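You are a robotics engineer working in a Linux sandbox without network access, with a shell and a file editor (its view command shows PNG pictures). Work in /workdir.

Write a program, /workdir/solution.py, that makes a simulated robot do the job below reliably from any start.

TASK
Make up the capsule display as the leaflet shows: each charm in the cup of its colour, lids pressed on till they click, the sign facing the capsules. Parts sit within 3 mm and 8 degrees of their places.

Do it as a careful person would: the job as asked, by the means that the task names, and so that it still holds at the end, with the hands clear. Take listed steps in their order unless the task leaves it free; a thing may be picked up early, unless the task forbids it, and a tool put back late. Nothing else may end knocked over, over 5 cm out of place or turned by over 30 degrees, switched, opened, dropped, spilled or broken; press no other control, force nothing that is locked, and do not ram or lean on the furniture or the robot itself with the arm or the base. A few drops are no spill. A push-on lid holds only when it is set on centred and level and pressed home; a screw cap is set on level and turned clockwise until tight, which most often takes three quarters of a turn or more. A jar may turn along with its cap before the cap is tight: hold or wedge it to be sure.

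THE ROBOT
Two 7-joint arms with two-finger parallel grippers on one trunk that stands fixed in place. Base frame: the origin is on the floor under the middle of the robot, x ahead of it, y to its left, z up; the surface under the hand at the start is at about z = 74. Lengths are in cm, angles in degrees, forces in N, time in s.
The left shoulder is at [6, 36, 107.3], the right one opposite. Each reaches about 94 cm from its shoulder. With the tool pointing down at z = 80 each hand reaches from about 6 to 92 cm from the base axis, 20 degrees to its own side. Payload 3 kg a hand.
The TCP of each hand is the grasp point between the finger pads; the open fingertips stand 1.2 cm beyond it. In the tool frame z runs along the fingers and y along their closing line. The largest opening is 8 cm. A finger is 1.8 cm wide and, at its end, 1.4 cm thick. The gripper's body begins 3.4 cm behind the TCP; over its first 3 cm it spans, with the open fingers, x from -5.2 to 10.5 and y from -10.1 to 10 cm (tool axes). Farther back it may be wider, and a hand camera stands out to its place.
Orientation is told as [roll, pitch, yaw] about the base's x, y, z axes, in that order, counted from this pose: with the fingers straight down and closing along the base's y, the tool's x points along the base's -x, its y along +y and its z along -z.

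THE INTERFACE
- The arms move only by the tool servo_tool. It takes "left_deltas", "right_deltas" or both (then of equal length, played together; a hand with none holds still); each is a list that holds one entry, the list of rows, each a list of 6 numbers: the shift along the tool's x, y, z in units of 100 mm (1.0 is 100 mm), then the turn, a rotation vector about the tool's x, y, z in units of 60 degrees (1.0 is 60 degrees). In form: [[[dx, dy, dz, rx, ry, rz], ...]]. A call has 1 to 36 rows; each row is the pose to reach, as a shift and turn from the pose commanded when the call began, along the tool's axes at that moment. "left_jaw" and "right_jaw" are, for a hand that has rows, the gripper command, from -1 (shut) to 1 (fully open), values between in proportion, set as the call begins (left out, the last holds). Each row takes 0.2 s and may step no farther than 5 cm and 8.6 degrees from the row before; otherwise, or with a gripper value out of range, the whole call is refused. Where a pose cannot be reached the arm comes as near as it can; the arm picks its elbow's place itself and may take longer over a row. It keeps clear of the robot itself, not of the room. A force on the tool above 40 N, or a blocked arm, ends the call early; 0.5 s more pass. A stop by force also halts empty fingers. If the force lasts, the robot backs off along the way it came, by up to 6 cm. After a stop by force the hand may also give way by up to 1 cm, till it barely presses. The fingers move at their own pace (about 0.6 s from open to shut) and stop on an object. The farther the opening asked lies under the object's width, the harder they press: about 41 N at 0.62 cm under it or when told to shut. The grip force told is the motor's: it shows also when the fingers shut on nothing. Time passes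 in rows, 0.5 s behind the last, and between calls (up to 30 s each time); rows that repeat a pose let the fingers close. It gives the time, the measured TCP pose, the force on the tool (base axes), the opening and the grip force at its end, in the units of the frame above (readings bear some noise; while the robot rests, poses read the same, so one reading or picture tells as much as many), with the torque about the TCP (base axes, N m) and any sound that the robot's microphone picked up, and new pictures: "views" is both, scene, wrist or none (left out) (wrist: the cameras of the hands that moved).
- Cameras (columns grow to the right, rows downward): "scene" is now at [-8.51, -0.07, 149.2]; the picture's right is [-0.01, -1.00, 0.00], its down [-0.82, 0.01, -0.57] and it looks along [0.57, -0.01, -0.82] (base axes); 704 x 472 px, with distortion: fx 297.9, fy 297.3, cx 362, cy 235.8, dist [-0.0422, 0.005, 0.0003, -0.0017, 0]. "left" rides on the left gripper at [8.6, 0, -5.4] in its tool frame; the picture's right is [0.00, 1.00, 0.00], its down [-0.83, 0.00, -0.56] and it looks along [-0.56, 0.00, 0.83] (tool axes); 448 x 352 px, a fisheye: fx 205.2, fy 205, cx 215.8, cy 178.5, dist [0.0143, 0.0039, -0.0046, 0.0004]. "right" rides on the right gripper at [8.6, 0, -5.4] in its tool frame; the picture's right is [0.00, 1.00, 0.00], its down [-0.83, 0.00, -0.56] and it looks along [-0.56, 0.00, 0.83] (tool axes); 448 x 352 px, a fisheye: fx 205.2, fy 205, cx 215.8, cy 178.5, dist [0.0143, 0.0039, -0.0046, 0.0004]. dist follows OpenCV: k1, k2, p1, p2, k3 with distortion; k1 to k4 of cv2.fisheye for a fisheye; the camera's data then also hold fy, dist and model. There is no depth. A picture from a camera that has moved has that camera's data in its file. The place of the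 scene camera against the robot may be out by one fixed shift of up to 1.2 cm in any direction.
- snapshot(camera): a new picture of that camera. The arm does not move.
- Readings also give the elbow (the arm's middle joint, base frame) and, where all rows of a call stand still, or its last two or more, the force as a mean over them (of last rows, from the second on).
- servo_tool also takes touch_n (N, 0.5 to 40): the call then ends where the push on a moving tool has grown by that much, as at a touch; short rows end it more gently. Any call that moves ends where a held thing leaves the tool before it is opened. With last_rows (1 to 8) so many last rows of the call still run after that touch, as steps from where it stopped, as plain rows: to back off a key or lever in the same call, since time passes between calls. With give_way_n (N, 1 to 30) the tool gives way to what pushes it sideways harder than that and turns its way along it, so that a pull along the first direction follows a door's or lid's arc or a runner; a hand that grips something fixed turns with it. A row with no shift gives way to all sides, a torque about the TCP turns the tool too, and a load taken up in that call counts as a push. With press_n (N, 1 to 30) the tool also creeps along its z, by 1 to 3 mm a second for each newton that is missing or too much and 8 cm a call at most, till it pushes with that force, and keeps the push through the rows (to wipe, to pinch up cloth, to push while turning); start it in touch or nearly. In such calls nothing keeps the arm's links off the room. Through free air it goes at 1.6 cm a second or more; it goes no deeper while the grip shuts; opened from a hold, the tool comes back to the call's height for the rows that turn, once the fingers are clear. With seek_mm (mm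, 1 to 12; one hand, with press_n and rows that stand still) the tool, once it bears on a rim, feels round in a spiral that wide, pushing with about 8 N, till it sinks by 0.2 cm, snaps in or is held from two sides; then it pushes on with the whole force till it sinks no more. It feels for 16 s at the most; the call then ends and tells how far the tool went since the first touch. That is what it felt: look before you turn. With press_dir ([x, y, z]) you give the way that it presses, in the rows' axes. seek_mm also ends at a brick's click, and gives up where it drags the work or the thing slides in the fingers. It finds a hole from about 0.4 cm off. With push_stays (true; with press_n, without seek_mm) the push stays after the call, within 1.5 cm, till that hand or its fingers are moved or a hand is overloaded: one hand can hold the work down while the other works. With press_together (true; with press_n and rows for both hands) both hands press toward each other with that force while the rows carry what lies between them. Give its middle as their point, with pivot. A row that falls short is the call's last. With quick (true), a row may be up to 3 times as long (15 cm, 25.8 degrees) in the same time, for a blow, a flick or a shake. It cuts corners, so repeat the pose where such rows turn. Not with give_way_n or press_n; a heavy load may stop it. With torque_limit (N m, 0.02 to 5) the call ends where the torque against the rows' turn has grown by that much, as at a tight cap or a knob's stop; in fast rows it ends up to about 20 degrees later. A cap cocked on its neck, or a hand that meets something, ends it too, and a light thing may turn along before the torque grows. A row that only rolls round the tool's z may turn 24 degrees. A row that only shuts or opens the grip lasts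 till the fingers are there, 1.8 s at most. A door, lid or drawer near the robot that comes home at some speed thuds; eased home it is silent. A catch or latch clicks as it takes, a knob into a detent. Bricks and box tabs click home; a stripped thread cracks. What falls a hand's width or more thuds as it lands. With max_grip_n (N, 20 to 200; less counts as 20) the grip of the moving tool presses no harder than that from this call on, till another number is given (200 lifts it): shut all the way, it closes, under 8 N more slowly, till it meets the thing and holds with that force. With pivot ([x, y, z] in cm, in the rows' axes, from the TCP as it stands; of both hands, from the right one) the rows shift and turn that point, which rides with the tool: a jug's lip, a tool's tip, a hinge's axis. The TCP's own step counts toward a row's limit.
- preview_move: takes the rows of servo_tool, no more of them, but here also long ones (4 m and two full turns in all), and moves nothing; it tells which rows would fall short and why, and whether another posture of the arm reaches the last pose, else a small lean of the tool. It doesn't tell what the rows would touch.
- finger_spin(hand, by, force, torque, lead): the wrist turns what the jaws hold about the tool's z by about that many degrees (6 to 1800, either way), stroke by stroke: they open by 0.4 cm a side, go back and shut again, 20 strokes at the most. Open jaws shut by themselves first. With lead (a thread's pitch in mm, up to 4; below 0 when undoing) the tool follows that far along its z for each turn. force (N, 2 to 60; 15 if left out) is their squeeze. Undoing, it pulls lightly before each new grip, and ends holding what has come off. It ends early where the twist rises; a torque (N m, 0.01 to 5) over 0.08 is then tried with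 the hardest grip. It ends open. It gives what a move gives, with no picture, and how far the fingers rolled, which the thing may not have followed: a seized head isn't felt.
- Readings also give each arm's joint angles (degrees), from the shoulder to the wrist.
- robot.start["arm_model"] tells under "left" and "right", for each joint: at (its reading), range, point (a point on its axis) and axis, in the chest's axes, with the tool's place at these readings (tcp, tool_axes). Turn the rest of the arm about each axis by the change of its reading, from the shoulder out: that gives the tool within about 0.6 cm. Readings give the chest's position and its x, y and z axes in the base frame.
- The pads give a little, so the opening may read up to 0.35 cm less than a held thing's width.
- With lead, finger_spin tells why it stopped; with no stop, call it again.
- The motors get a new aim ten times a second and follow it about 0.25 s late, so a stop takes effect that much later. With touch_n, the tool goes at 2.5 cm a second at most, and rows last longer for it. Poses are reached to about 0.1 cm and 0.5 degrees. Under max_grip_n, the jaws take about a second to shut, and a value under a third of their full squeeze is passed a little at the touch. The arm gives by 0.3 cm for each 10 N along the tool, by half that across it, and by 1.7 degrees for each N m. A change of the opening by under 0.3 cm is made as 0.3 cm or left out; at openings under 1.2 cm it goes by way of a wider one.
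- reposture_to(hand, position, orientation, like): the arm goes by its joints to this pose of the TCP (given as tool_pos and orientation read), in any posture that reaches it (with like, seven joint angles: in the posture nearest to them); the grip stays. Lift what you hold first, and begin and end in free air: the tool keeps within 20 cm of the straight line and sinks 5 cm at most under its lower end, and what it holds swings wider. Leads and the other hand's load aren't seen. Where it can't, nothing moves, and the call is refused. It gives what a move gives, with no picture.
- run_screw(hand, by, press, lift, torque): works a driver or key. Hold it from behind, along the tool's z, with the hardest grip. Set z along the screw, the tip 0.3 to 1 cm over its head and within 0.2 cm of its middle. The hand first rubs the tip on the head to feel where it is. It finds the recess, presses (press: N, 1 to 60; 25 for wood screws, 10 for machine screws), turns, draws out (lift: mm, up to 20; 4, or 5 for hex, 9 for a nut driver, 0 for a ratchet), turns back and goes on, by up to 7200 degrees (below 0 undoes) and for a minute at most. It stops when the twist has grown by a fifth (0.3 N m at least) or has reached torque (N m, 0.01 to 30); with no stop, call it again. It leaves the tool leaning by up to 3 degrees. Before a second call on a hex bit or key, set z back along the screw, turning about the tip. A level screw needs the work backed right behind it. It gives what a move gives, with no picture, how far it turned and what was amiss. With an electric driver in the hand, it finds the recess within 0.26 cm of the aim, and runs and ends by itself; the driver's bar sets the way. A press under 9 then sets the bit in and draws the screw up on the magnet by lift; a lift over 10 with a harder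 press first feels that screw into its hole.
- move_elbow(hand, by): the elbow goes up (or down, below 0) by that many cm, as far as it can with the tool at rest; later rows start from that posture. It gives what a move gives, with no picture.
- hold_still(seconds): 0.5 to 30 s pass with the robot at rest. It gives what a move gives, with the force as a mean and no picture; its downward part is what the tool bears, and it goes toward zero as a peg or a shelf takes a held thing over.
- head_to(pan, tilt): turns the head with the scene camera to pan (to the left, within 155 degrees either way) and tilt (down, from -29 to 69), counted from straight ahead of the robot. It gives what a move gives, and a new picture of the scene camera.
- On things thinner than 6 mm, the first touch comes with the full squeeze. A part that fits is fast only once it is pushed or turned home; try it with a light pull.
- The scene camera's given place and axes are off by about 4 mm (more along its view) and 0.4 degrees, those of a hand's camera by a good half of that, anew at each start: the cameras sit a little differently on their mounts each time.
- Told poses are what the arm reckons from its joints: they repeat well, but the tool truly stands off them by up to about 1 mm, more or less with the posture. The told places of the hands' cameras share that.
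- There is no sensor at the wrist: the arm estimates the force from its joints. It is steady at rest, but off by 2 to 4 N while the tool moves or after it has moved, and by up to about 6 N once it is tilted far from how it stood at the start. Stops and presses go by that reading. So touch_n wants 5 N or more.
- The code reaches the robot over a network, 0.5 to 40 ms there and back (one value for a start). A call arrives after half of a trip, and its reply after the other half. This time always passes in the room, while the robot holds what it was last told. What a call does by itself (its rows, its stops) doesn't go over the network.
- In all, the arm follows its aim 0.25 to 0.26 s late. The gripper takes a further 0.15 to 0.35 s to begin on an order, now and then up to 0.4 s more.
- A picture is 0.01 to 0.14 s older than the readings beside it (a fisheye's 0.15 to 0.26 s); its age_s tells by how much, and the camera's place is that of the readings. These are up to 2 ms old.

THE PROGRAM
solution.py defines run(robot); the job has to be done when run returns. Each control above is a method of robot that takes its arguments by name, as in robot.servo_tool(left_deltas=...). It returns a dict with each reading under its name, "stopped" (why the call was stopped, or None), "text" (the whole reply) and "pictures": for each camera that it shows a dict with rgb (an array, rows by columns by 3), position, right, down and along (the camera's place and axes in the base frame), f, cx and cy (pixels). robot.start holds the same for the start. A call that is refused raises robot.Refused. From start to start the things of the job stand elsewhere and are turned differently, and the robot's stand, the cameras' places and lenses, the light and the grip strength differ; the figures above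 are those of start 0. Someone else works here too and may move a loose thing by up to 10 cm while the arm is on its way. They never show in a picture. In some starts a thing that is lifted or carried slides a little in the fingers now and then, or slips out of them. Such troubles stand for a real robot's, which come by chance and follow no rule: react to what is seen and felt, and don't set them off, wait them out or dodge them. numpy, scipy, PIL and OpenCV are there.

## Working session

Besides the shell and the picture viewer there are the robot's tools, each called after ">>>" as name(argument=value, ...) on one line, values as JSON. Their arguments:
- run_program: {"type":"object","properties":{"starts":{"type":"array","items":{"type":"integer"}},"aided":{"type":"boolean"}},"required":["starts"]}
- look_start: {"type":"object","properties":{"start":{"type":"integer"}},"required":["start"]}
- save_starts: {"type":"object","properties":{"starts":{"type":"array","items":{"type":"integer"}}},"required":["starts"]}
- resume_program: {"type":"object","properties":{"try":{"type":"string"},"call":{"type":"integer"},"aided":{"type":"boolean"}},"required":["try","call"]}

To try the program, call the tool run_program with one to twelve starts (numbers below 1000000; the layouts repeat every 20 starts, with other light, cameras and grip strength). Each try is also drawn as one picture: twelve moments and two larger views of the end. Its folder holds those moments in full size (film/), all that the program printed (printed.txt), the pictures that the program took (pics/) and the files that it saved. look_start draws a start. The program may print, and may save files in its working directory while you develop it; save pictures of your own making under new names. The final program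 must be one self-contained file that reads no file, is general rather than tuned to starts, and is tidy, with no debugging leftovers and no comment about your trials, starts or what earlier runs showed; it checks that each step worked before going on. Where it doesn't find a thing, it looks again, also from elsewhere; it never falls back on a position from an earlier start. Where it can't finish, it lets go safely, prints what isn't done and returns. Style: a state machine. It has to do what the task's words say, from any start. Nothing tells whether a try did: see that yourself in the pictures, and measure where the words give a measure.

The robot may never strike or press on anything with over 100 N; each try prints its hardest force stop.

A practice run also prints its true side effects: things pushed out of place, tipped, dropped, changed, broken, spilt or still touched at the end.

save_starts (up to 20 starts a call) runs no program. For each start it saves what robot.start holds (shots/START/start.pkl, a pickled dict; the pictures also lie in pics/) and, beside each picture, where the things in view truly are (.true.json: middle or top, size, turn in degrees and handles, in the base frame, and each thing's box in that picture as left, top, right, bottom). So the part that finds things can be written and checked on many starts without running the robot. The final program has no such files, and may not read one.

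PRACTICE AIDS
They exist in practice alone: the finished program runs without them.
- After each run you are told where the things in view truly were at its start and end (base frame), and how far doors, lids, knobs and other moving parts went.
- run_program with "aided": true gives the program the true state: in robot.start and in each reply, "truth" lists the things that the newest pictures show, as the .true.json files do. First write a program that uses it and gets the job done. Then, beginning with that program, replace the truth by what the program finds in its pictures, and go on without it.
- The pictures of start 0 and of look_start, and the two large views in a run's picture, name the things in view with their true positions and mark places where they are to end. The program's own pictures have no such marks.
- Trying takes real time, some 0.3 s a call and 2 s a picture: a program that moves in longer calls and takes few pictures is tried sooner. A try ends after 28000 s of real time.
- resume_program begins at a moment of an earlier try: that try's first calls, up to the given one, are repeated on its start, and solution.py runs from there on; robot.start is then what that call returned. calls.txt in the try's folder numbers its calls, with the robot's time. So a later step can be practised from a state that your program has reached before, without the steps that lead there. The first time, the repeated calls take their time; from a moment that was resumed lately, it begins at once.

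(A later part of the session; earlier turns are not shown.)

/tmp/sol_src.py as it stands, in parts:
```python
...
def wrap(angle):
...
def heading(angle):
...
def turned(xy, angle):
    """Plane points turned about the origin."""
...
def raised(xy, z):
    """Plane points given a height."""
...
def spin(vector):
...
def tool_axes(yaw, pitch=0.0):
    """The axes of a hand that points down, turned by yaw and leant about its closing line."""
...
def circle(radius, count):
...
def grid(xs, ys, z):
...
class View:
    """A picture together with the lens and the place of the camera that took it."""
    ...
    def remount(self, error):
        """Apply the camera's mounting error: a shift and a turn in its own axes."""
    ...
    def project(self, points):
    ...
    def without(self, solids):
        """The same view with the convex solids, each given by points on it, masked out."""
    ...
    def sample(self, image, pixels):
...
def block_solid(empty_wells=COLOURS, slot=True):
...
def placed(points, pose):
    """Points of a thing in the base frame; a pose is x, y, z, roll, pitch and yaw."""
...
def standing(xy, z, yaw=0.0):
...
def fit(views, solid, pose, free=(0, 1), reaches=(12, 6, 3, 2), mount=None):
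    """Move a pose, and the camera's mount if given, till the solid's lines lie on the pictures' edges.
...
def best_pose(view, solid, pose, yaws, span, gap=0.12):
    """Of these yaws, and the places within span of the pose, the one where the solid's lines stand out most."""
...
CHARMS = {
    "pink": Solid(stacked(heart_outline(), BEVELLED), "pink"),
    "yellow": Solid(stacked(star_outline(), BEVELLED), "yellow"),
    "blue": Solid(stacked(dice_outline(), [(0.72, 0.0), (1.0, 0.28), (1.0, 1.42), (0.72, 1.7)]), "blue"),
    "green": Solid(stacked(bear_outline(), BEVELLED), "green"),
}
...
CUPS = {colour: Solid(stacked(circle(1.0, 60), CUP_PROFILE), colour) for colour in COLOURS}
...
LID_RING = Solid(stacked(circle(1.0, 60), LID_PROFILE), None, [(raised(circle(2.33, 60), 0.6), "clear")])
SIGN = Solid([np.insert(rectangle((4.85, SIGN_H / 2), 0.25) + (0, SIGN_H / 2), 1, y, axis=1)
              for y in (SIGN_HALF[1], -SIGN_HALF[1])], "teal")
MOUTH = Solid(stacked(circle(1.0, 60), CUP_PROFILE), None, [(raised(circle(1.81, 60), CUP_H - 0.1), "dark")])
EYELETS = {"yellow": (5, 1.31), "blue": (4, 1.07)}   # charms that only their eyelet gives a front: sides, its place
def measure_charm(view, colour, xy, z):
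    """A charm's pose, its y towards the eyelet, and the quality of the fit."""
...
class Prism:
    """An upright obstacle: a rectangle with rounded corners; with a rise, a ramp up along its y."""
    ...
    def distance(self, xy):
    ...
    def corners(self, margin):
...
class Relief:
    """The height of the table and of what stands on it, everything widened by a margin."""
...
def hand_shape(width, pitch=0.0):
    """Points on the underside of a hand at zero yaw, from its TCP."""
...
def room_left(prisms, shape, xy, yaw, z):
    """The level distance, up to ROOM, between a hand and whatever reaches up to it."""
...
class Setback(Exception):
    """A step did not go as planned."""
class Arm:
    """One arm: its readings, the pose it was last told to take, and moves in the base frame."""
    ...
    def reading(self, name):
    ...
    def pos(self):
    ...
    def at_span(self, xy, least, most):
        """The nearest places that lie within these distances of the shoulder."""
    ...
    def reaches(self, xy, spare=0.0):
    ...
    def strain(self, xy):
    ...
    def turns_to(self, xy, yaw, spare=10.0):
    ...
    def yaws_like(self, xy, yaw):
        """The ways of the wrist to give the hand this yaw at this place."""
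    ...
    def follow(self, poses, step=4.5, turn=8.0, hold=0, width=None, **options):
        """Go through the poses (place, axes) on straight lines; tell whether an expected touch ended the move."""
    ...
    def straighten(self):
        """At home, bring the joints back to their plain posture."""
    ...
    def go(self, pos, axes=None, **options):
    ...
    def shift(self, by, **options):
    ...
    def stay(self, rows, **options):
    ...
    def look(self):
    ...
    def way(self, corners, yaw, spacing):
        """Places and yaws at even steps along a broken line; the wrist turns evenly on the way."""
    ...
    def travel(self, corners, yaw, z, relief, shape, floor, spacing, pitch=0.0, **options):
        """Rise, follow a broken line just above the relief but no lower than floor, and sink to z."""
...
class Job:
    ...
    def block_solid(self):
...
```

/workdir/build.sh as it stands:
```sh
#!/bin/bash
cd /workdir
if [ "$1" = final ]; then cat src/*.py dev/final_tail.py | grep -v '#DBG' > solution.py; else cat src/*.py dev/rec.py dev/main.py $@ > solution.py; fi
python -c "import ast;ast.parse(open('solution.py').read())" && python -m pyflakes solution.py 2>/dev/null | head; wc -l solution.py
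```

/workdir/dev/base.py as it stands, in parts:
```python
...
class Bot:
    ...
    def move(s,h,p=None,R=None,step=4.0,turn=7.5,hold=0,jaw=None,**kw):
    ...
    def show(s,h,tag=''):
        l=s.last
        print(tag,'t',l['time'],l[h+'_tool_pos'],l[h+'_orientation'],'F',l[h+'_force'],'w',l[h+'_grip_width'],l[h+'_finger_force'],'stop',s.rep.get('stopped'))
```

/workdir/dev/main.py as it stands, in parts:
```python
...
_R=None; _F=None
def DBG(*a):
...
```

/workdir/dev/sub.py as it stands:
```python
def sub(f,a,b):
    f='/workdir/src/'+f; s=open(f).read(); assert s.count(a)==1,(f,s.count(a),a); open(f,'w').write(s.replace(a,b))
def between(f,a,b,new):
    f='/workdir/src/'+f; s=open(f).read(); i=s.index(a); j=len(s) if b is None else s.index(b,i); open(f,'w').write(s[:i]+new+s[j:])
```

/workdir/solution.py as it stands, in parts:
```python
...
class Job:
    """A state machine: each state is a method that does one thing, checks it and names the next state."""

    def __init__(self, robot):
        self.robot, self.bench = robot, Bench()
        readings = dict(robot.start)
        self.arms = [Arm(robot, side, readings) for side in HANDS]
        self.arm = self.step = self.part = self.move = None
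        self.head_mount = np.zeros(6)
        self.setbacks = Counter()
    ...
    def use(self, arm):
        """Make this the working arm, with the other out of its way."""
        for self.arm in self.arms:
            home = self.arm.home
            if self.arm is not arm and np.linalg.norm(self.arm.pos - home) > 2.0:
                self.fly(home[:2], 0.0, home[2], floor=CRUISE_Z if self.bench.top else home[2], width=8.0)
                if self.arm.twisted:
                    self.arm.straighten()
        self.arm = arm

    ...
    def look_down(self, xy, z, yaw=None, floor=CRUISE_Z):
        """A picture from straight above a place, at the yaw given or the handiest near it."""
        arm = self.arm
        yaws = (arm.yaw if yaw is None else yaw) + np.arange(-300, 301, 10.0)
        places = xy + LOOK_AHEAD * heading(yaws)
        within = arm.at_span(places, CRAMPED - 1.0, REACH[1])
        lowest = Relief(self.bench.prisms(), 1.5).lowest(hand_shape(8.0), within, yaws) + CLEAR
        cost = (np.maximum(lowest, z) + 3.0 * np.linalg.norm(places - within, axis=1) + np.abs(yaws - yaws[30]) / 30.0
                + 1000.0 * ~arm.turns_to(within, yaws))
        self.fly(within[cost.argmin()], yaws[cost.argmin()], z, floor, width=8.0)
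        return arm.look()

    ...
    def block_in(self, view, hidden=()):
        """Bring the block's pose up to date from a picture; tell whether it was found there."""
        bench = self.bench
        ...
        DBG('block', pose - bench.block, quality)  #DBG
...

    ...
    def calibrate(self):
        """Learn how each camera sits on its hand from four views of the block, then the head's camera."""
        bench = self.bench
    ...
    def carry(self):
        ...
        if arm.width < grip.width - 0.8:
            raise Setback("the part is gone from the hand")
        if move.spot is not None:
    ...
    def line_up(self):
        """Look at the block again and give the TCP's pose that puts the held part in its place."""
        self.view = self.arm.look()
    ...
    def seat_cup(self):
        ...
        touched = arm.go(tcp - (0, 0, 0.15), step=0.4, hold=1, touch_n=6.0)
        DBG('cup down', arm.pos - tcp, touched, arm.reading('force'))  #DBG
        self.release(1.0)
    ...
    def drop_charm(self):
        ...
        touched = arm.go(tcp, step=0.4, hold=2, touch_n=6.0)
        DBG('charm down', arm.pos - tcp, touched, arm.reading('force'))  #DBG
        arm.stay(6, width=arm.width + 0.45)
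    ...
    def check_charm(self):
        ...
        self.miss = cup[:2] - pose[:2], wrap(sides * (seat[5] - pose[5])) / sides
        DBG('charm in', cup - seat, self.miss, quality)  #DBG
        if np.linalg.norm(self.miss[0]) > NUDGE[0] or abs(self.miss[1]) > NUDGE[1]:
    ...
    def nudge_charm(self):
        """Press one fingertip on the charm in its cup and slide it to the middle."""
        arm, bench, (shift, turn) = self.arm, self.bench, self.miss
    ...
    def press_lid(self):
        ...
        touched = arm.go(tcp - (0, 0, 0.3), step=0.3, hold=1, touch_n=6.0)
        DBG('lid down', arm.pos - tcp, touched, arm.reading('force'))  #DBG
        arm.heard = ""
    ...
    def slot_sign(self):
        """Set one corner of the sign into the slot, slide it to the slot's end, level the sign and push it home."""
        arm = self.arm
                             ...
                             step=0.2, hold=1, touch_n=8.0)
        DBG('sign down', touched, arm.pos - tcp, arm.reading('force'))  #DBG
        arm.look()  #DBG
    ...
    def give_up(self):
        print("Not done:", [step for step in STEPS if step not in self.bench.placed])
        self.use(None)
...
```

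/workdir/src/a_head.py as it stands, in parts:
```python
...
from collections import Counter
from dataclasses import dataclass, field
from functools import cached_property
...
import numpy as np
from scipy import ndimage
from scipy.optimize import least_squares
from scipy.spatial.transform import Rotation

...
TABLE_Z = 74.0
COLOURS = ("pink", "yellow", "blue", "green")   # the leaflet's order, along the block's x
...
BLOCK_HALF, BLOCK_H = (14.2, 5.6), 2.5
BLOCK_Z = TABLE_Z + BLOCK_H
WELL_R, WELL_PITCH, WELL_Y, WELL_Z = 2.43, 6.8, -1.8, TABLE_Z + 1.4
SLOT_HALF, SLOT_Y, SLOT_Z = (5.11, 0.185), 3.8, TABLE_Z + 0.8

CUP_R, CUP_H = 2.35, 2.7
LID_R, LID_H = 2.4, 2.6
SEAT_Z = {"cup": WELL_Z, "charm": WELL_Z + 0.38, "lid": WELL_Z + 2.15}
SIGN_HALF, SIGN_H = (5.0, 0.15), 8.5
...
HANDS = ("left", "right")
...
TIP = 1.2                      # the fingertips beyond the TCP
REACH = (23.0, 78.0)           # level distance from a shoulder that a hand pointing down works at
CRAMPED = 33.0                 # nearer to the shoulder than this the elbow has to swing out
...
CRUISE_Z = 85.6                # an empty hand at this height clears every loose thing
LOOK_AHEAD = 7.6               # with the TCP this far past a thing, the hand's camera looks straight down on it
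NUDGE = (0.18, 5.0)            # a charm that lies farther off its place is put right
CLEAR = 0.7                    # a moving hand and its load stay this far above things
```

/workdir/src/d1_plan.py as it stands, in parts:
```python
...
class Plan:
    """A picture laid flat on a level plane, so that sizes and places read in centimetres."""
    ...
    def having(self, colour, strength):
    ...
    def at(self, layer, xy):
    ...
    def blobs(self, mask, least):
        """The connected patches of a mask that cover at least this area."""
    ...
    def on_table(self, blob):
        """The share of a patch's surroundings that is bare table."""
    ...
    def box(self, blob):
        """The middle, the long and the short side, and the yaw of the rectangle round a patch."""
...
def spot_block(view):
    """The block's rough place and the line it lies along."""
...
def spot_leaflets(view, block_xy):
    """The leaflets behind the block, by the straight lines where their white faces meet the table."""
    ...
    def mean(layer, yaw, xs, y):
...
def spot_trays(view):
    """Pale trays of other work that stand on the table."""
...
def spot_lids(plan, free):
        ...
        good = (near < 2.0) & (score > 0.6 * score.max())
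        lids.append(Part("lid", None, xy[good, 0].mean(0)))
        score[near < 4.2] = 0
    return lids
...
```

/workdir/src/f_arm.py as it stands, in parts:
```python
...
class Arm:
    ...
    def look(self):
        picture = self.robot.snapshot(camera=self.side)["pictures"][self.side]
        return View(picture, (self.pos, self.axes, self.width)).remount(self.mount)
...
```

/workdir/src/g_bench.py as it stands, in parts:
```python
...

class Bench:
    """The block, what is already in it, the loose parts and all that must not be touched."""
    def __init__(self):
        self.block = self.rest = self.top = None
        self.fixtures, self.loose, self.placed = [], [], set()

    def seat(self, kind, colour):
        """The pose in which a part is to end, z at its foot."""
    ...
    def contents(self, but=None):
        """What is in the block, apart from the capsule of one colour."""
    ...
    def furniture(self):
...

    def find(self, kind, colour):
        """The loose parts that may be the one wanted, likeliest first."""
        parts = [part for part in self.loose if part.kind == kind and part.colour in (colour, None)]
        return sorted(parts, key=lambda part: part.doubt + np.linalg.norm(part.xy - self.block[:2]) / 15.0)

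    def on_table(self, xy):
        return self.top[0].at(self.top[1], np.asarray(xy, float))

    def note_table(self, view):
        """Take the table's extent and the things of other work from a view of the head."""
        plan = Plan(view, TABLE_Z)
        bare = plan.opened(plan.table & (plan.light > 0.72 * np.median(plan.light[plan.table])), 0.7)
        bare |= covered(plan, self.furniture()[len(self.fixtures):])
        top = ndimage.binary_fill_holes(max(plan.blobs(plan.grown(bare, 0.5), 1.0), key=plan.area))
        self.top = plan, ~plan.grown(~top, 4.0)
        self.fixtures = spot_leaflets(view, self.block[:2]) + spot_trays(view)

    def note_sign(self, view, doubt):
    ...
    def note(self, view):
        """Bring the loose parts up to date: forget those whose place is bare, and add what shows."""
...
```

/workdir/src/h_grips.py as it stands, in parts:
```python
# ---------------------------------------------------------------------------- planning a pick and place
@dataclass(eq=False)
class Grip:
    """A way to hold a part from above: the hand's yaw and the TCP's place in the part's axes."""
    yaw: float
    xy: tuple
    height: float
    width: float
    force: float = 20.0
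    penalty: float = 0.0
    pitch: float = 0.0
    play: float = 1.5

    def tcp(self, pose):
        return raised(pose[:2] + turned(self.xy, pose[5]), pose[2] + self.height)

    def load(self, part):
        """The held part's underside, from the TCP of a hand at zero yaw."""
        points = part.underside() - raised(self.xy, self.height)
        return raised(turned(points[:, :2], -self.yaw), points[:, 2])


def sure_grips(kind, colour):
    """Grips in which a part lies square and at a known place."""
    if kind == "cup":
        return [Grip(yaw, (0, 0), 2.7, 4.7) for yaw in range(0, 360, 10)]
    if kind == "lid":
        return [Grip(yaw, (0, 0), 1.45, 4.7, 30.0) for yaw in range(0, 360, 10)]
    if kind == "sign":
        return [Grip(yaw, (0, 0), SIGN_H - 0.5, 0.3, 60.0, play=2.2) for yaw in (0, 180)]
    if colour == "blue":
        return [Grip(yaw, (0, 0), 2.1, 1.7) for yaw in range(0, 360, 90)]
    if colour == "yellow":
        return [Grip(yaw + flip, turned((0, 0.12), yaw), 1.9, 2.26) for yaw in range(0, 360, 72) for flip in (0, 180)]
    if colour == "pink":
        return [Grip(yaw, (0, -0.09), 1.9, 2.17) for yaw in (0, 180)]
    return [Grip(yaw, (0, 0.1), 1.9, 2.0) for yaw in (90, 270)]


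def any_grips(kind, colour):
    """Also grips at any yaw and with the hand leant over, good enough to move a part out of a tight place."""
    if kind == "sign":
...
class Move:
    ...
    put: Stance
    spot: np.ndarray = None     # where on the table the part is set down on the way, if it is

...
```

```bash
cd /workdir/dev; python - <<'E'
from sub import *
sub('a_head.py','SLOT_HALF, SLOT_Y, SLOT_Z = (5.11, 0.185), 3.8, TABLE_Z + 0.8','SLOT_HALF, SLOT_Y, SLOT_Z = (5.11, 0.185), 3.8, WELL_Z')
sub('a_head.py','from scipy import ndimage\n','from scipy import ndimage, sparse\n')
sub('a_head.py','from dataclasses import dataclass, field','from dataclasses import dataclass, replace')
sub('a_head.py','from scipy.spatial.transform','from scipy.sparse.csgraph import dijkstra\nfrom scipy.spatial.transform')
sub('a_head.py','CLEAR = 0.7 ','MEETING = np.array([42.0, 0.0, 93.0])   # where one hand passes a part to the other\nCLEAR = 0.7 ')
f='g_bench.py'
between(f,'@dataclass(eq=False)\nclass Part','class Bench','''@dataclass(eq=False)
class Part:
    """A loose part, where it was last seen, by how much that may be out, and how it lies."""
    kind: str
    colour: str
    xy: np.ndarray
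    yaw: float = 0.0
    z: float = TABLE_Z
    doubt: float = 0.0
    lie: str = "upright"        # or "inverted", "tipped" (a quarter turn over) or "askew"

    @property
    def pose(self):
        return standing(self.xy, self.z, self.yaw)

    @property
    def radius(self):
        return {"sign": SIGN_HALF[0], "charm": 1.3}.get(self.kind, LID_R)

    @property
    def height(self):
        if self.lie in ("tipped", "askew") and self.kind != "sign":
            return 2.0 * self.radius
        return {"cup": CUP_H, "lid": LID_H, "sign": SIGN_H}.get(self.kind, 1.7 if self.colour == "blue" else 1.3)

    def prism(self):
        if self.kind == "sign":
            return Prism(self.xy, self.z + SIGN_H, self.yaw, SIGN_HALF, self.doubt + 0.15)
        return Prism(self.xy, self.z + self.height, radius=self.radius + self.doubt)

    def underside(self):
        """Points round the part's foot, in its own axes."""
        if self.kind == "sign":
            return grid(np.linspace(-5, 5, 9), [0.0], 0.0)
        return raised(np.vstack([circle(self.radius, 12), [(0, 0)]]), -1.5 * (self.lie == "askew"))


''')
sub(f,'''    def find(self, kind, colour):
        """The loose parts that may be the one wanted, likeliest first."""
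        parts = [part for part in self.loose if part.kind == kind and part.colour in (colour, None)]
        return sorted(parts, key=lambda part: part.doubt + np.linalg.norm(part.xy - self.block[:2]) / 15.0)
''','''    def find(self, kind, colour):
        """The loose parts that may be the one wanted, likeliest first."""
        parts = [part for part in self.loose if part.kind == kind and part.colour in (colour, None)]
        return sorted(parts, key=lambda part: part.doubt + np.linalg.norm(part.xy - self.block[:2]) / 15.0)

    def ground(self, kind, xy):
        """The height at which a part of this kind comes to rest here."""
        for colour in COLOURS:
            off = np.linalg.norm(xy - self.seat("cup", colour)[:2])
            if off < 2.0 and ("cup", colour) in self.placed:
                return SEAT_Z["lid"]
            if off < (0.5 if kind == "cup" else 0.0):
                return WELL_Z
        return BLOCK_Z if self.furniture()[len(self.fixtures)].distance(xy) < 0.0 else TABLE_Z
''')
f='h_grips.py'
sub(f,'Grip(yaw, (0, 0), SIGN_H - 0.5, 0.3, 60.0, play=2.2)','Grip(yaw, (0, 0), SIGN_H - 2.6, 0.3, 60.0, play=2.2)')
between(f,'def any_grips','@dataclass\nclass Stance','''def rough_grips(part):
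    """Grips good enough to take a part out of a tight place or to turn it over."""
    width, yaws = 2.4 if part.kind == "charm" else 4.7, range(0, 360, 90 if part.kind == "charm" else 10)
    if part.lie == "inverted":
        return [Grip(yaw, (0, 0), {"cup": 2.2, "lid": 2.6, "charm": 1.9}[part.kind], width) for yaw in yaws]
    if part.lie == "tipped":
        return [Grip(yaw, (0, 0), 1.75 if part.kind == "charm" else 2.6, width, pitch=-20.0) for yaw in (90, 270)]
    height = 2.7 if part.kind == "cup" else 1.75
    grips = [Grip(yaw, (0, 0), height, width, 20.0, 0.3 + abs(pitch) / 60.0, pitch, 1.1)
             for pitch in (0, -15, 18, 36) for yaw in range(0, 360, 10)]
    return grips + sure_grips(part.kind, part.colour) * (part.lie == "upright")


''')
between(f,'@dataclass\nclass Stance',None,'''@dataclass
class Stance:
    """One pose of a hand at a part, and how good it is."""
    arm: Arm
    grip: Grip
    yaw: float
    room: float
    merit: float


def stances(arm, pose, grips, prisms, play=None):
    found = []
    for grip in grips:
        tcp = grip.tcp(pose)
        yaws = arm.yaws_like(tcp[:2], pose[5] + grip.yaw)
        if yaws:
            shape = hand_shape(grip.width + (grip.play if play is None else play), grip.pitch)
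            room = float(room_left(prisms, shape, tcp[:2], yaws[0], tcp[2]))
            found += [Stance(arm, grip, yaw, room, -grip.penalty - arm.strain(tcp[:2]) - abs(yaw) / 900.0) for yaw in yaws]
    return found


@dataclass
class Move:
    pick: Stance
    put: Stance
    spot: np.ndarray = None     # where on the table the part is set down, if it does not go to its place

    @property
    def room(self):
        return min(self.pick.room, self.put.room)

    @property
    def merit(self):
        return self.room + self.pick.merit + self.put.merit - abs(self.put.yaw - self.pick.yaw) / 500.0


def direct_move(bench, arms, part, colour):
    """The best move that takes an upright part straight to its place."""
    seat, grips = bench.seat(part.kind, colour), sure_grips(part.kind, colour)
    if part.kind == "charm":
        seat[2] = WELL_Z + CUP_H + TIP - grips[0].height
    moves = []
    for arm in arms:
        picks = stances(arm, part.pose, grips, bench.prisms(without=part))
        puts = stances(arm, seat, grips, bench.prisms(without=part, but=colour), play=0.8)
        moves += [Move(pick, put) for pick in picks for put in puts if part.kind in ("cup", "lid") or pick.grip is put.grip]
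    return max(moves, key=lambda move: move.merit, default=None)


def staged_move(bench, arms, part, colour):
    """The best move to a free spot of the table; on the way it turns over a part that needs it."""
    prisms, seat = bench.prisms(without=part), bench.seat(part.kind, colour)
    picks = [pick for arm in arms for pick in stances(arm, part.pose, rough_grips(part), prisms)]
    if not picks:
        return None
    pick = max(picks, key=lambda stance: stance.room + stance.merit)
    arm, grip, near = pick.arm, pick.grip, part.xy
    if part.lie == "inverted":
        arm, near = next(other for other in arms if other is not arm), MEETING[:2]
        grip = replace(grip, height=sure_grips(part.kind, colour)[0].height)
    elif part.lie == "tipped":
        grip = replace(grip, pitch=45.0, height=1.7)
    spots = grid(np.arange(26, 76, 1.5), np.arange(-50, 50, 1.5), 0)[:, :2]
    spots = spots[bench.on_table(spots) & arm.reaches(spots, 3.0)
                  & np.any([other.reaches(spots, 3.0) for other in arms if other.reaches(seat[:2])], 0)]
    free = np.min([p.distance(spots) / (8.0 if p.top < TABLE_Z + 3.0 else 13.0) for p in prisms], 0)
    cost = np.linalg.norm(spots - near, axis=1) / 150.0 + arm.strain(spots) / 2.0 - np.minimum(free, 1.0)
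    moves = []
    for spot in spots[np.argsort(cost)[:6]]:
        for turn in range(-150, 181, 30):
            pose = standing(spot, TABLE_Z, part.yaw + turn)
            moves += [Move(pick, put, pose) for put in stances(arm, pose, [grip], prisms)]
    return max(moves, key=lambda move: move.put.room + move.merit, default=None)


def plan_move(bench, arms, part, colour):
    direct = direct_move(bench, arms, part, colour) if part.lie == "upright" else None
    if part.kind == "sign" or (direct and direct.room > 0.7):
        return direct
    staged = staged_move(bench, arms, part, colour)
    return direct if direct and (not staged or direct.room > staged.room - 0.3) else staged


def carrying_line(bench, arm, goal, radius):
    """A short way for a load of this radius that leads over the bare table and round other things."""
    start = arm.aim[0][:2]
    corner = np.minimum(start, goal) - 18.0
    cells = np.indices((np.maximum(start, goal) + 18.0 - corner).astype(int))
    xy, index = corner + cells.reshape(2, -1).T, np.arange(cells[0].size).reshape(cells[0].shape)
    cost = 1.0 + 4.0 * ~bench.on_table(xy) + 50.0 * ~arm.reaches(xy, -1.0) + 3.0 * arm.strain(xy)
    for prism in bench.prisms():
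        near = np.interp(prism.distance(xy) - radius, (0.0, 1.0, 3.0), (1.0, 0.5, 0.0))
        cost += near * min(prism.top - TABLE_Z, 8.0) * (1.5 if prism.half == BLOCK_HALF else 4.0)
    pairs = [(index[1:], index[:-1]), (index[:, 1:], index[:, :-1]),
             (index[1:, 1:], index[:-1, :-1]), (index[1:, :-1], index[:-1, 1:])]
    one, other = (np.concatenate([pair[k].ravel() for pair in pairs]) for k in (0, 1))
    weights = (cost[one] + cost[other]) * np.linalg.norm(xy[one] - xy[other], axis=1)
    first, last = (np.linalg.norm(xy - end, axis=1).argmin() for end in (start, goal))
    onward = dijkstra(sparse.csr_matrix((weights, (one, other)), (len(xy),) * 2), False, last, True)[1]
    line = [first]
    while line[-1] != last:
        line.append(onward[line[-1]])
    return [*ndimage.gaussian_filter1d(xy[line], 1.5, axis=0, mode="nearest")[2:-2], goal]
''')
E
cat > /workdir/src/i_job.py <<'E'


# ---------------------------------------------------------------------------- the job
STEPS = [(kind, colour) for kind in ("cup", "charm", "lid") for colour in COLOURS] + [("sign", "teal")]
PATIENCE = 14                  # setbacks in one step before the job is given up


class Job:
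    """A state machine: each state is a method that does one thing, checks it and names the next state."""

    def __init__(self, robot):
        self.robot, self.bench = robot, Bench()
        readings = dict(robot.start)
        self.arms = [Arm(robot, side, readings) for side in HANDS]
        self.head_mount = np.zeros(6)
        self.arm = self.step = self.part = self.move = self.held = None
        self.first_view = self.front_view = self.last_seen = self.miss = None
        self.setbacks, self.nudges = Counter(), Counter()

    def run(self):
        state = self.survey
        while state:
            DBG('--', state.__name__, self.step)  #DBG
            try:
                state = state()
            except (Setback, self.robot.Refused) as why:
                DBG('RAISED', why)  #DBG
                state = None if self.setbacks[self.step] > PATIENCE + 3 else self.recover
                self.setbacks[self.step] += 1
        missing = [f"{colour} {kind}" for kind, colour in STEPS if (kind, colour) not in self.bench.placed]
        print("Not done: " + ", ".join(missing) if missing else "The display is made up.")

    def again(self, state):
        """Count a setback, and go on with this state unless there have been too many."""
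        self.setbacks[self.step] += 1
        DBG('SETBACK', self.setbacks[self.step], state.__name__)  #DBG
        return state if self.setbacks[self.step] <= PATIENCE else self.finish

    # ------------------------------------------------------------------------ moving and looking
    def fly(self, xy, yaw, z, floor=CRUISE_Z, pitch=0.0, width=None):
        """Take the working hand to a pose, or as near above it as things allow."""
        arm = self.arm
        shape = np.vstack([hand_shape(w, p) for w, p in ((arm.width, arm.pitch), (width or arm.width, pitch))])
        relief = Relief(self.bench.prisms(), 1.5)
        z = max(z, float(relief.lowest(shape, xy, yaw)) + CLEAR)
        arm.travel([xy], yaw, z, relief, shape, floor, 3.0, pitch, width=width)

    def use(self, arm):
        """Make this the working arm, with the other out of its way."""
        for self.arm in self.arms:
            home = self.arm.home
            if self.arm is not arm and np.linalg.norm(self.arm.pos - home) > 2.0:
                self.fly(home[:2], 0.0, home[2], floor=CRUISE_Z if self.bench.top else home[2], width=8.0)
                if self.arm.twisted:
                    self.arm.straighten()
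        self.arm = arm

    def use_best(self, *places):
        """Work with the arm that best reaches these places, the first above all."""
        self.use(min(self.arms, key=lambda arm: arm.strain(np.array(places)).sum() + 10.0 * ~arm.reaches(places[0])
                     + 0.3 * (arm is not self.arm)))

    def head_view(self, pan=None):
        self.use(None)
        reply = self.robot.snapshot(camera="scene") if pan is None else self.robot.head_to(pan=pan, tilt=52.0)
        return View(reply["pictures"]["scene"]).remount(self.head_mount)

    def look_down(self, xy, z, yaw=None, floor=CRUISE_Z):
        """A picture from straight above a place, at the yaw given or the handiest near it."""
        arm = self.arm
        yaws = (arm.yaw if yaw is None else yaw) + np.arange(-300, 301, 10.0)
        places = xy + LOOK_AHEAD * heading(yaws)
        within = arm.at_span(places, CRAMPED - 1.0, REACH[1])
        lowest = Relief(self.bench.prisms(), 1.5).lowest(hand_shape(8.0), within, yaws) + CLEAR
        cost = (np.maximum(lowest, z) + 3.0 * np.linalg.norm(places - within, axis=1) + np.abs(yaws - yaws[30]) / 30.0
                + 1000.0 * ~arm.turns_to(within, yaws))
        self.fly(within[cost.argmin()], yaws[cost.argmin()], z, floor, width=8.0)
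        return arm.look()

    def block_in(self, view, hidden=(), reaches=(10, 5, 2)):
        """Bring the block's pose up to date from a picture; tell whether it was found there."""
        bench = self.bench
        solid = block_solid([c for c in COLOURS if ("cup", c) not in bench.placed], STEPS[-1] not in bench.placed)
        others = bench.contents() + [part.prism() for part in bench.find(*STEPS[-1])]
        clear = view.without([prism.corners(0.1) for prism in others] + list(hidden))
        pose, quality = fit([clear], solid, bench.block, (0, 1, 5), reaches)
        DBG('block', pose - bench.block, quality)  #DBG
        if quality > 0.6:
            bench.block = pose
        bench.block_lost = quality <= 0.6
        return not bench.block_lost

    # ------------------------------------------------------------------------ getting to know the table
    def survey(self):
        for pan in (None, 0.0, -25.0, 25.0):
            self.first_view = self.head_view(pan)
            found = spot_block(self.first_view)
            if found:
                self.bench.block = standing(found[0], TABLE_Z, found[1])
                self.bench.note_table(self.first_view)
                return self.calibrate
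        return self.finish

    def calibrate(self):
        """Learn how each camera sits on its hand from four views of the block, then the head's camera."""
        bench = self.bench
        for arm in self.arms:
            self.use(arm)
            across = wrap(2 * (bench.block[5] + 90.0)) / 2
            across += 0.0 if arm.turns_to(bench.block[:2], across, 25.0) else -math.copysign(60.0, across)
            back = across - math.copysign(180.0, arm.shoulder[1])
            ends = placed(grid((-8.0, 8.0), [0.0], 0.0), bench.block)[:, :2]
            ends = ends[np.argsort(np.linalg.norm(ends - arm.pos[:2], axis=1))]
            views = [self.look_down(end - 2.5 * heading(yaw), CRUISE_Z + lift, yaw)
                     for end, yaw, lift in zip(ends[[0, 1, 1, 0]], (across, across, back, back), (6, 0, 0, 0))]
            rough = fit(views, block_solid((), False), bench.block, (0, 1, 5), (28, 16, 8))[0]
            mounts = np.zeros((2, 6))
            fits = [fit(views, block_solid(), rough + (0, 0, 0, 0, 0, flip), (0, 1, 5), (8, 5, 3, 2), mount)
                    for flip, mount in zip((0, 180), mounts)]
            best = int(fits[1][1] > fits[0][1])
            DBG('calib', fits, mounts[best])  #DBG
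            if fits[best][1] < 0.8:
                return self.again(self.survey)
            bench.block, arm.mount = fits[best][0], mounts[best]
            if arm is self.arms[0]:
                fit([self.first_view], block_solid(), bench.block, (), (6, 3, 2), self.head_mount)
                bench.note_table(self.first_view)
            for view in views:
                bench.note(view.remount(arm.mount))
        return self.choose

    def find_block(self):
        """The block is not where it was: find it again."""
        bench = self.bench
        view = self.head_view()
        found = spot_block(view)
        if found:
            bench.block = standing(found[0], TABLE_Z, bench.block[5] + wrap(2 * (found[1] - bench.block[5])) / 2)
            bench.note(view)
        self.use_best(bench.block[:2])
        if not self.block_in(self.look_down(bench.block[:2], CRUISE_Z + 6.0), reaches=(24, 12, 5, 2)):
            return self.again(self.find_block)
        return self.choose

    # ------------------------------------------------------------------------ fetching a part
    def choose(self):
        if self.bench.block_lost:
            return self.find_block
        self.step = next((step for step in STEPS if step not in self.bench.placed), None)
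        if self.step is None:
            return self.finish
        if self.arm and self.arm.twisted:
            self.use(None)
        return self.locate

    def candidate(self):
        """The loose part to go for: the one nearest to where it was last seen, or else the likeliest."""
        parts = self.bench.find(*self.step)
        if self.last_seen is not None:
            parts.sort(key=lambda part: np.linalg.norm(part.xy - self.last_seen))
        return parts[0] if parts else None

    def locate(self):
        bench, guess = self.bench, self.candidate()
        if guess is None:
            return self.search
        self.use_best(guess.xy, bench.seat(*self.step)[:2])
        if guess.kind == "sign":
            front = guess.yaw + 90.0
            view = self.front_view = self.look_down(guess.xy - 7.0 * heading(front), CRUISE_Z + 3.0, wrap(front))
        else:
            view = self.look_down(guess.xy, CRUISE_Z + guess.z - TABLE_Z)
        self.last_seen = guess.xy
        bench.note(view)
        self.part = self.candidate()
        if self.part is None or np.linalg.norm(self.part.xy - guess.xy) > 3.5:
            return self.again(self.locate)
        if not examine(view, self.part, bench):
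            bench.loose.remove(self.part)
            return self.again(self.locate)
        return self.plan

    def search(self):
        """Look for the part where it was last seen, then with the head, then all over the table."""
        bench = self.bench
        sweep = [bench.block[:2] + (x, y) for x, ys in ((-16, (-32, -11, 11, 32)), (6, (32, 11, -11, -32))) for y in ys]
        for place in [self.last_seen] * (self.last_seen is not None) + [None] + sweep:
            if place is None:
                bench.note(self.head_view())
            else:
                self.use_best(place)
                bench.note(self.look_down(place, CRUISE_Z + 4.0))
            if self.candidate():
                return self.again(self.locate)
        return self.finish

    def plan(self):
        self.move = plan_move(self.bench, self.arms, self.part, self.step[1])
        if self.move is None:
            return self.finish
        DBG('move', self.part.lie, self.move.pick.arm.side, self.move.pick.grip, self.move.pick.yaw, self.move.pick.room, self.move.put.yaw, self.move.put.room, self.move.spot)  #DBG
        return self.approach

    def approach(self):
        """Measure the part closely with the hand that is to take it, and hover over it."""
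        part, pick, planned = self.part, self.move.pick, replace(self.part)
        low = part.z + 6.5
        floor = low if pick.arm is self.arm else CRUISE_Z
        self.use(pick.arm)
        if part.kind != "sign":
            view = self.look_down(part.xy, low, pick.yaw, floor)
            if (not examine(view, part, self.bench) or part.lie != planned.lie
                    or np.linalg.norm(part.xy - planned.xy) > 0.6):
                self.bench.note(view)
                return self.again(self.locate)
            if part.kind != "charm" or part.lie == "askew" or abs(wrap(part.yaw - planned.yaw)) > 15.0:
                part.yaw = planned.yaw
        above = part.prism().top + TIP + 1.5
        self.fly(pick.grip.tcp(part.pose)[:2], pick.yaw + wrap(part.yaw - planned.yaw), above, above, pick.grip.pitch, 8.0)
        view = self.arm.look()
        if part.kind == "sign":
            pose, quality = fit([self.front_view, view], SIGN, part.pose, (0, 1, 5), (6, 3, 2))
            part.xy, part.yaw = pose[:2], pose[5]
            there = quality > 0.55
            DBG('sign', pose, quality)  #DBG
        else:
            there = not bare_at(view, part)
        if not there:
            self.bench.note(view)
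            return self.again(self.locate)
        pick.yaw += wrap(part.yaw - planned.yaw)
        return self.take

    def take(self):
        arm, part, grip = self.arm, self.part, self.move.pick.grip
        tcp = grip.tcp(part.pose)
        arm.go(raised(tcp[:2], arm.aim[0][2]), tool_axes(self.move.pick.yaw, grip.pitch), hold=3, width=grip.width + grip.play)
        arm.go(raised(tcp[:2], min(arm.aim[0][2], part.prism().top + TIP + 1.0)), step=3.0)
        touched = arm.go(tcp, step=0.5, hold=1, touch_n=7.0)
        if not touched or part.lie == "askew":
            arm.stay(8, width=0.0, max_grip_n=grip.force)
            DBG('gripped', arm.pos - tcp, arm.width, arm.reading('finger_force'))  #DBG
            if 0.5 * grip.width < arm.width < grip.width + 0.4:
                self.bench.loose.remove(part)
                self.held = grip
                arm.look()  #DBG
                return self.hand_over if self.move.put.arm is not arm else self.carry
        self.release(grip.width + grip.play)
        return self.again(self.locate)

    # ------------------------------------------------------------------------ bringing it
    def carry(self):
        """Bring the part low over the table, so that it falls little if it slips."""
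        arm, part, put, bench = self.arm, self.part, self.move.put, self.bench
        xy = put.grip.tcp(bench.seat(*self.step) if self.move.spot is None else self.move.spot)[:2]
        shape = np.vstack([hand_shape(arm.width, self.held.pitch), self.held.load(part)])
        relief = Relief(bench.prisms(), 0.9)
        z = float(relief.lowest(shape, xy, put.yaw)) + CLEAR
        width = arm.width
        arm.travel(carrying_line(bench, arm, xy, part.radius), put.yaw, z, relief, shape, 0.0, 1.5, self.held.pitch)
        DBG('carried', z, width, arm.width)  #DBG
        if arm.width < 0.5 * width:
            raise Setback("the part is gone from the hand")
        if self.move.spot is not None:
            return self.set_down
        return {"cup": self.seat_cup, "charm": self.drop_charm, "lid": self.press_lid, "sign": self.slot_sign}[part.kind]

    def hand_over(self):
        """Turn an inverted part over: the hands meet level, and the other takes it by its far side."""
        giver, taker, grip = self.arm, self.move.put.arm, self.move.put.grip
        gap = self.held.height + grip.height - self.part.height

        def facing(arm, back, level=1.0):
            side = np.sign(arm.shoulder[1])
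            return MEETING + (0.0, side * back, 0.0), spin([-90.0 * side * level, 0, 0]) @ tool_axes(45.0 * side)

        for self.arm, back, width in ((giver, 0.0, None), (taker, 24.0, grip.width + 1.6)):
            self.fly(facing(self.arm, back)[0][:2], 45.0 * np.sign(self.arm.shoulder[1]), MEETING[2], MEETING[2], width=width)
            self.arm.go(*facing(self.arm, back), turn=6.0, hold=1)
        self.arm = giver
        taker.go(*facing(taker, gap + 4.0), step=3.0, hold=1)
        taker.look()  #DBG
        touched = taker.go(*facing(taker, gap), step=0.5, hold=1, touch_n=8.0)
        taker.stay(8, width=0.0, max_grip_n=grip.force)
        DBG('taken', touched, taker.pos - giver.pos, taker.width, giver.width, taker.reading('force'))  #DBG
        taker.look()  #DBG
        if taker.width < 0.5 * grip.width:
            raise Setback("the other hand missed the part")
        giver.stay(5, width=giver.width + 1.6)
        self.arm, self.held, self.part.lie = taker, grip, "upright"
        giver.follow([facing(giver, 4.0), facing(giver, 24.0), facing(giver, 24.0, 0.0)], step=3.0)
        taker.go(*facing(taker, gap, 0.0), turn=6.0)
        self.use(taker)
        return self.carry

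    def release(self, width):
        self.held = None
        self.arm.stay(5, width=width)
        self.arm.shift((0, 0, 4.0), step=1.0, hold=1)

    def set_down(self):
        """Stand the part on the table, leant over if that is to tip it onto its next side."""
        arm, part, put = self.arm, self.part, self.move.put
        tcp = put.grip.tcp(self.move.spot)
        if put.grip.pitch != self.held.pitch:
            arm.shift((0, 0, 1.0))
            arm.go(arm.aim[0], tool_axes(put.yaw, put.grip.pitch), turn=6.0)
        touched = arm.go(tcp - (0, 0, 0.05), step=0.5, hold=1, touch_n=6.0)
        DBG('set down', touched, arm.pos - tcp)  #DBG
        self.release(arm.width + 1.1)
        self.last_seen = tcp[:2]
        self.bench.loose.append(Part(part.kind, part.colour, self.move.spot[:2], doubt=1.0))
        return self.again(self.locate)

    def line_up(self):
        """Look at the block again and give the TCP's pose that puts the held part in its place."""
        arm, put, before = self.arm, self.move.put, self.bench.block
        load = self.held.load(self.part)
        held = arm.pos + np.vstack([load, load + (0, 0, self.part.height)]) @ spin([0, 0, arm.yaw]).T
        if not self.block_in(arm.look(), [held]):
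            raise Setback("the block has moved")
        return put.grip.tcp(self.bench.seat(*self.step)), tool_axes(put.yaw + wrap(self.bench.block[5] - before[5]))

    def seat_cup(self):
        arm = self.arm
        tcp, axes = self.line_up()
        arm.go(raised(tcp[:2], arm.aim[0][2] - 0.3), axes)
        touched = arm.go(tcp - (0, 0, 0.15), step=0.4, hold=1, touch_n=6.0)
        DBG('cup down', arm.pos - tcp, touched, arm.reading('force'))  #DBG
        self.release(arm.width + 1.0)
        return self.check_cup

    def drop_charm(self):
        """The fingers do not fit into the cup: they let the charm go at its rim."""
        arm = self.arm
        tcp, axes = self.line_up()
        tcp[2] = WELL_Z + CUP_H + TIP + 0.1
        arm.go(raised(tcp[:2], arm.aim[0][2] - 0.3), axes)
        touched = arm.go(tcp, step=0.4, hold=2, touch_n=6.0)
        DBG('charm down', arm.pos - tcp, touched, arm.reading('force'))  #DBG
        self.release(arm.width + 0.45)
        return self.check_charm

    def press_till_click(self):
        self.arm.heard = ""
        for force in (10.0, 24.0, 30.0):
            self.arm.stay(6, press_n=force)
            DBG('press', force, self.arm.pos, self.arm.reading('force'), self.arm.width, self.arm.heard)  #DBG
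            if "snap" in self.arm.heard:
                self.bench.placed.add(self.step)
                return

    def press_lid(self):
        arm = self.arm
        tcp, axes = self.line_up()
        arm.go(raised(tcp[:2], arm.aim[0][2] - 0.2), axes)
        touched = arm.go(tcp - (0, 0, 0.3), step=0.3, hold=1, touch_n=6.0)
        DBG('lid down', arm.pos - tcp, touched, arm.reading('force'))  #DBG
        self.press_till_click()
        self.release(arm.width + 1.0)
        return self.check_lid

    def slot_sign(self):
        """Set one corner of the sign into the slot, slide it to the slot's end, level the sign and push it home."""
        arm = self.arm
        tcp, axes = self.line_up()
        corner = np.array([SIGN_HALF[0], 0.0, self.held.height])
        end = tcp + axes @ corner

        def pose(inset, depth, lean):
            leant = axes @ spin([0, -lean, 0])
            return raised(end[:2] - inset * axes[:2, 0], BLOCK_Z - depth) - leant @ corner, leant

        arm.go(*pose(0.8, -0.5, 7.0), turn=3.0, hold=1)
        touched = arm.go(*pose(0.8, 0.7, 7.0), step=0.2, hold=1, touch_n=5.0)
        DBG('corner', touched, arm.pos - pose(0.8, 0.0, 7.0)[0], arm.reading('force'))  #DBG
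        if touched:
            arm.stay(8, press_n=8.0, seek_mm=3)
            DBG('seek', arm.pos - pose(0.8, 0.0, 7.0)[0], arm.reading('force'), arm.readings['stopped'])  #DBG
            end += axes[:, 1] * ((arm.pos - pose(0.8, 0.0, 7.0)[0]) @ axes[:, 1])
        arm.follow([pose(0.8, 0.7, 7.0), pose(-0.25, 0.7, 6.0)], step=0.2, hold=1)
        touched = arm.follow([pose(-0.25, 0.7, lean) for lean in range(5, -1, -1)] + [pose(-0.1, 0.9, 0.0), pose(0.0, 1.5, 0.0)],
                             step=0.2, hold=1, touch_n=8.0)
        DBG('sign down', touched, arm.pos - tcp, arm.reading('force'))  #DBG
        self.release(2.4)
        return self.check_sign

    # ------------------------------------------------------------------------ checking and putting right
    def look_into(self):
        """A picture from above the capsule in work."""
        bench, kind, colour = self.bench, *self.step
        self.last_seen = bench.seat(kind, colour)[:2]
        view = self.look_down(self.last_seen, TABLE_Z + 9.0, floor=TABLE_Z + 9.0)
        self.block_in(view, [Part("cup", colour, self.last_seen, z=WELL_Z).prism().corners(0.2)])
        return view

    def done(self):
        self.bench.placed.add(self.step)
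        self.last_seen = None
        return self.choose

    def check_cup(self):
        view = self.look_into()
        seat = self.bench.seat(*self.step)
        pose, quality = fit([view], MOUTH, seat, (0, 1, 2), (8, 4, 2))
        DBG('cup in', pose - seat, quality)  #DBG
        return self.done() if quality > 0.7 and np.abs(pose - seat).max() < 0.25 else self.again(self.search)

    def check_charm(self):
        colour, view = self.step[1], self.look_into()
        seat = self.bench.seat(*self.step)
        cup = fit([view], MOUTH, self.bench.seat("cup", colour), (0, 1), (8, 4, 2))[0]
        pose, quality = measure_charm(view, colour, cup[:2], seat[2])
        sides = EYELETS.get(colour, (1,))[0]
        self.miss = cup[:2] - pose[:2], wrap(sides * (seat[5] - pose[5])) / sides
        DBG('charm in', cup - seat, self.miss, quality)  #DBG
        if self.nudges[colour] >= 4 or (np.linalg.norm(self.miss[0]) < NUDGE[0] and abs(self.miss[1]) < NUDGE[1]):
            return self.done()
        return self.nudge_charm

    def nudge_charm(self):
        """Press one fingertip on the charm in its cup and slide it to the middle."""
        arm, bench, (shift, turn) = self.arm, self.bench, self.miss
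        self.nudges[self.step[1]] += 1
        seat, turn = bench.seat(*self.step), float(np.clip(turn, -50.0, 50.0))
        top = seat[2] + CHARMS[self.step[1]].rings[..., 2].max() + TIP
        prisms, shape = bench.prisms(but=self.step[1]), hand_shape(8.0)

        def tcp(xy, yaw, side):
            return xy - turned((0.0, side * 4.7), yaw)

        def merit(way):
            yaws = way[0] + np.array([0.0, turn])
            places = tcp(seat[:2], yaws, way[1])
            return (room_left(prisms, shape, places, yaws, top).min() - abs(way[0] - arm.yaw) / 200.0
                    - 10.0 * np.any(~arm.turns_to(places, yaws) | ~arm.reaches(places)))

        yaw, side = max(((yaw, side) for yaw in arm.yaw + np.arange(-180, 181, 15) for side in (1, -1)), key=merit)
        begin = seat[:2] - 0.6 * shift
        self.fly(tcp(begin, yaw, side), yaw, top + 2.0, floor=TABLE_Z + 7.0, width=8.0)
        touched = arm.go(raised(tcp(begin, yaw, side), top - 0.3), step=0.3, touch_n=5.0)
        DBG('nudge', yaw, side, touched, arm.pos[2] - top, arm.reading('force'))  #DBG
        z = arm.aim[0][2]
        arm.follow([(raised(tcp(begin + share * 1.1 * shift, yaw + share * turn, side), z), tool_axes(yaw + share * turn))
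                    for share in np.r_[0, 0, 0, np.linspace(0, 1, 12)]], hold=1, press_n=5.0)
        arm.shift((0, 0, 3.0), step=0.6, hold=1)
        return self.check_charm

    def check_lid(self):
        view = self.look_into()
        seat = self.bench.seat(*self.step)
        return self.done() if self.step in self.bench.placed else self.again(self.search)

    def check_sign(self):
        bench = self.bench
        seat = bench.seat(*self.step)
        bench.placed.add(self.step)
        front = seat[5] + 90.0
        view = self.look_down(seat[:2] - 8.0 * heading(front), CRUISE_Z + 4.0, wrap(front))
        self.block_in(view)
        pose, quality = fit([view], SIGN, bench.seat(*self.step), (0, 1, 2), (8, 4, 2))
        DBG('sign in', pose - bench.seat(*self.step), quality)  #DBG
        return self.done()

    def recover(self):
        """After a move that went wrong: deal with what the hand holds or has lost, and start the step anew."""
        arm = self.arm
        if arm is None or self.step is None:
            return self.again(self.survey)
        lost = self.held is not None
        self.held, self.last_seen = None, arm.pos[:2]
        arm.shift((0, 0, 3.0))
        if lost:
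            self.bench.note(self.look_down(self.last_seen, CRUISE_Z + 3.0))
        return self.again(self.choose)

    def finish(self):
        self.use(None)
E
cd /workdir/dev; python - <<'E'
from sub import *
sub('g_bench.py','''        self.fixtures, self.loose, self.placed = [], [], set()
''','''        self.fixtures, self.loose, self.placed = [], [], set()
        self.block_lost = False
''')
sub('g_bench.py','''        self.fixtures = spot_leaflets(view, self.block[:2]) + spot_trays(view)
''','''        self.fixtures, self.loose = spot_leaflets(view, self.block[:2]) + spot_trays(view), []
        self.note(view)
''')
open('/workdir/src/g_bench.py','a').write('''

def bare_at(view, part):
    """Whether a picture shows bare table where a part is thought to be."""
    points = raised(part.xy + np.vstack([circle(0.3, 6), circle(0.6, 8)]), part.z + min(part.height, 1.5) / 2)
    tint = view.sample(view.tint, view.project(points)).mean(0)
    DBG('bare', tint)  #DBG
    return np.linalg.norm(tint) < 0.065 and -tint.sum() < 0.035


def examine(view, part, bench):
    """Fit a loose part's pose in a picture from above and find how it lies; tell whether it is there."""
    if part.kind == "charm":
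        pose, quality = measure_charm(view, part.colour, part.xy, part.z)
    elif part.kind == "sign":
        pose, quality = fit([view], SIGN, part.pose, (0, 1, 5), (16, 8, 4, 2))
    elif part.kind == "lid":
        pose, quality = fit([view], LID_RING, part.pose, (0, 1), (14, 6, 3, 2))
    else:
        pose = fit([view], CUPS[part.colour], part.pose, (0, 1), (14, 6))[0]
        pose, quality = fit([view], MOUTH, best_pose(view, MOUTH, pose, [0.0], 0.36), (0, 1), (3, 2))
    DBG('measure', part.kind, pose, quality)  #DBG
    if quality > 0.45:
        part.xy, part.yaw, part.doubt = pose[:2], pose[5], 0.0
    return quality > 0.45
''')
sub('d1_plan.py','''        lids.append(Part("lid", None, xy[good, 0].mean(0)))
''','''        place = xy[good, 0].mean(0)
        if plan.at(plan.table, place + circle(4.2, 24)).mean() > 0.3:
            lids.append(Part("lid", None, place))
''')
E
cat > e_flip.py <<'E'


# ---- experiment: turn parts over and back, with the truth for how they lie
NAMES={'pink':'heart','yellow':'star','blue':'dice','green':'bear'}
def examine(view,part,bench):
    w=NAMES[part.colour] if part.kind=='charm' else 'capsule '+part.kind
    t=min([t for t in _R.truth if w in t['name']],key=lambda t:np.linalg.norm(t['centre'][:2]-part.xy))
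    DBG('TRUE',t)
    if np.linalg.norm(t['centre'][:2]-part.xy)>4: return False
    part.xy=np.array(t['centre'][:2]); part.doubt=0.0; part.lie=LIE[0]
    plan=Plan(view,TABLE_Z+1.1)
    if part.kind=='charm' and t['tilt'] in (0,180) or part.colour=='blue': part.yaw=measure_charm(view,part.colour,part.xy,74)[0][5]
    elif part.kind!='lid':
        b=min(plan.blobs(plan.having(part.colour,0.24),1.0),key=lambda b:np.linalg.norm(plan.xy[b].mean(0)-part.xy)); part.yaw=plan.box(b)[3]; DBG('blob',plan.box(b))
    return True
LIE=['inverted']
class Job(Job):
    todo=None
    def choose(self):
        if self.todo is None:
            self.todo=list(TODO[round(self.robot.start['left_tool_pos'][0])%2])
        if not self.todo: return self.finish
        step,LIE[0]=self.todo.pop(0)
        if step!=self.step: self.last_seen=None
        self.step=step
        if self.arm and self.arm.twisted: self.use(None)
        return self.locate
    def plan(self):
        if LIE[0]=='look':
            self.look_down(self.part.xy,TABLE_Z+6.5,floor=TABLE_Z+6.5); return self.choose
        return super().plan()
    def set_down(self):
        super().set_down(); return self.choose
C,L,B,D,H,Y=('cup','pink'),('lid','pink'),('charm','green'),('charm','blue'),('charm','pink'),('cup','yellow')
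TODO=[[(C,'inverted'),(C,'inverted'),(C,'tipped'),(C,'tipped'),(C,'look'),(L,'inverted'),(L,'inverted'),(L,'look'),(H,'tipped'),(H,'tipped'),(H,'look')],
      [(L,'inverted'),(L,'inverted'),(L,'look'),(B,'inverted'),(B,'tipped'),(B,'tipped'),(B,'look'),(D,'tipped'),(D,'tipped'),(D,'look'),(Y,'inverted'),(Y,'tipped'),(Y,'look')]]
E
cd ..; ./build.sh dev/e_flip.py
```

```text
1674 solution.py
```

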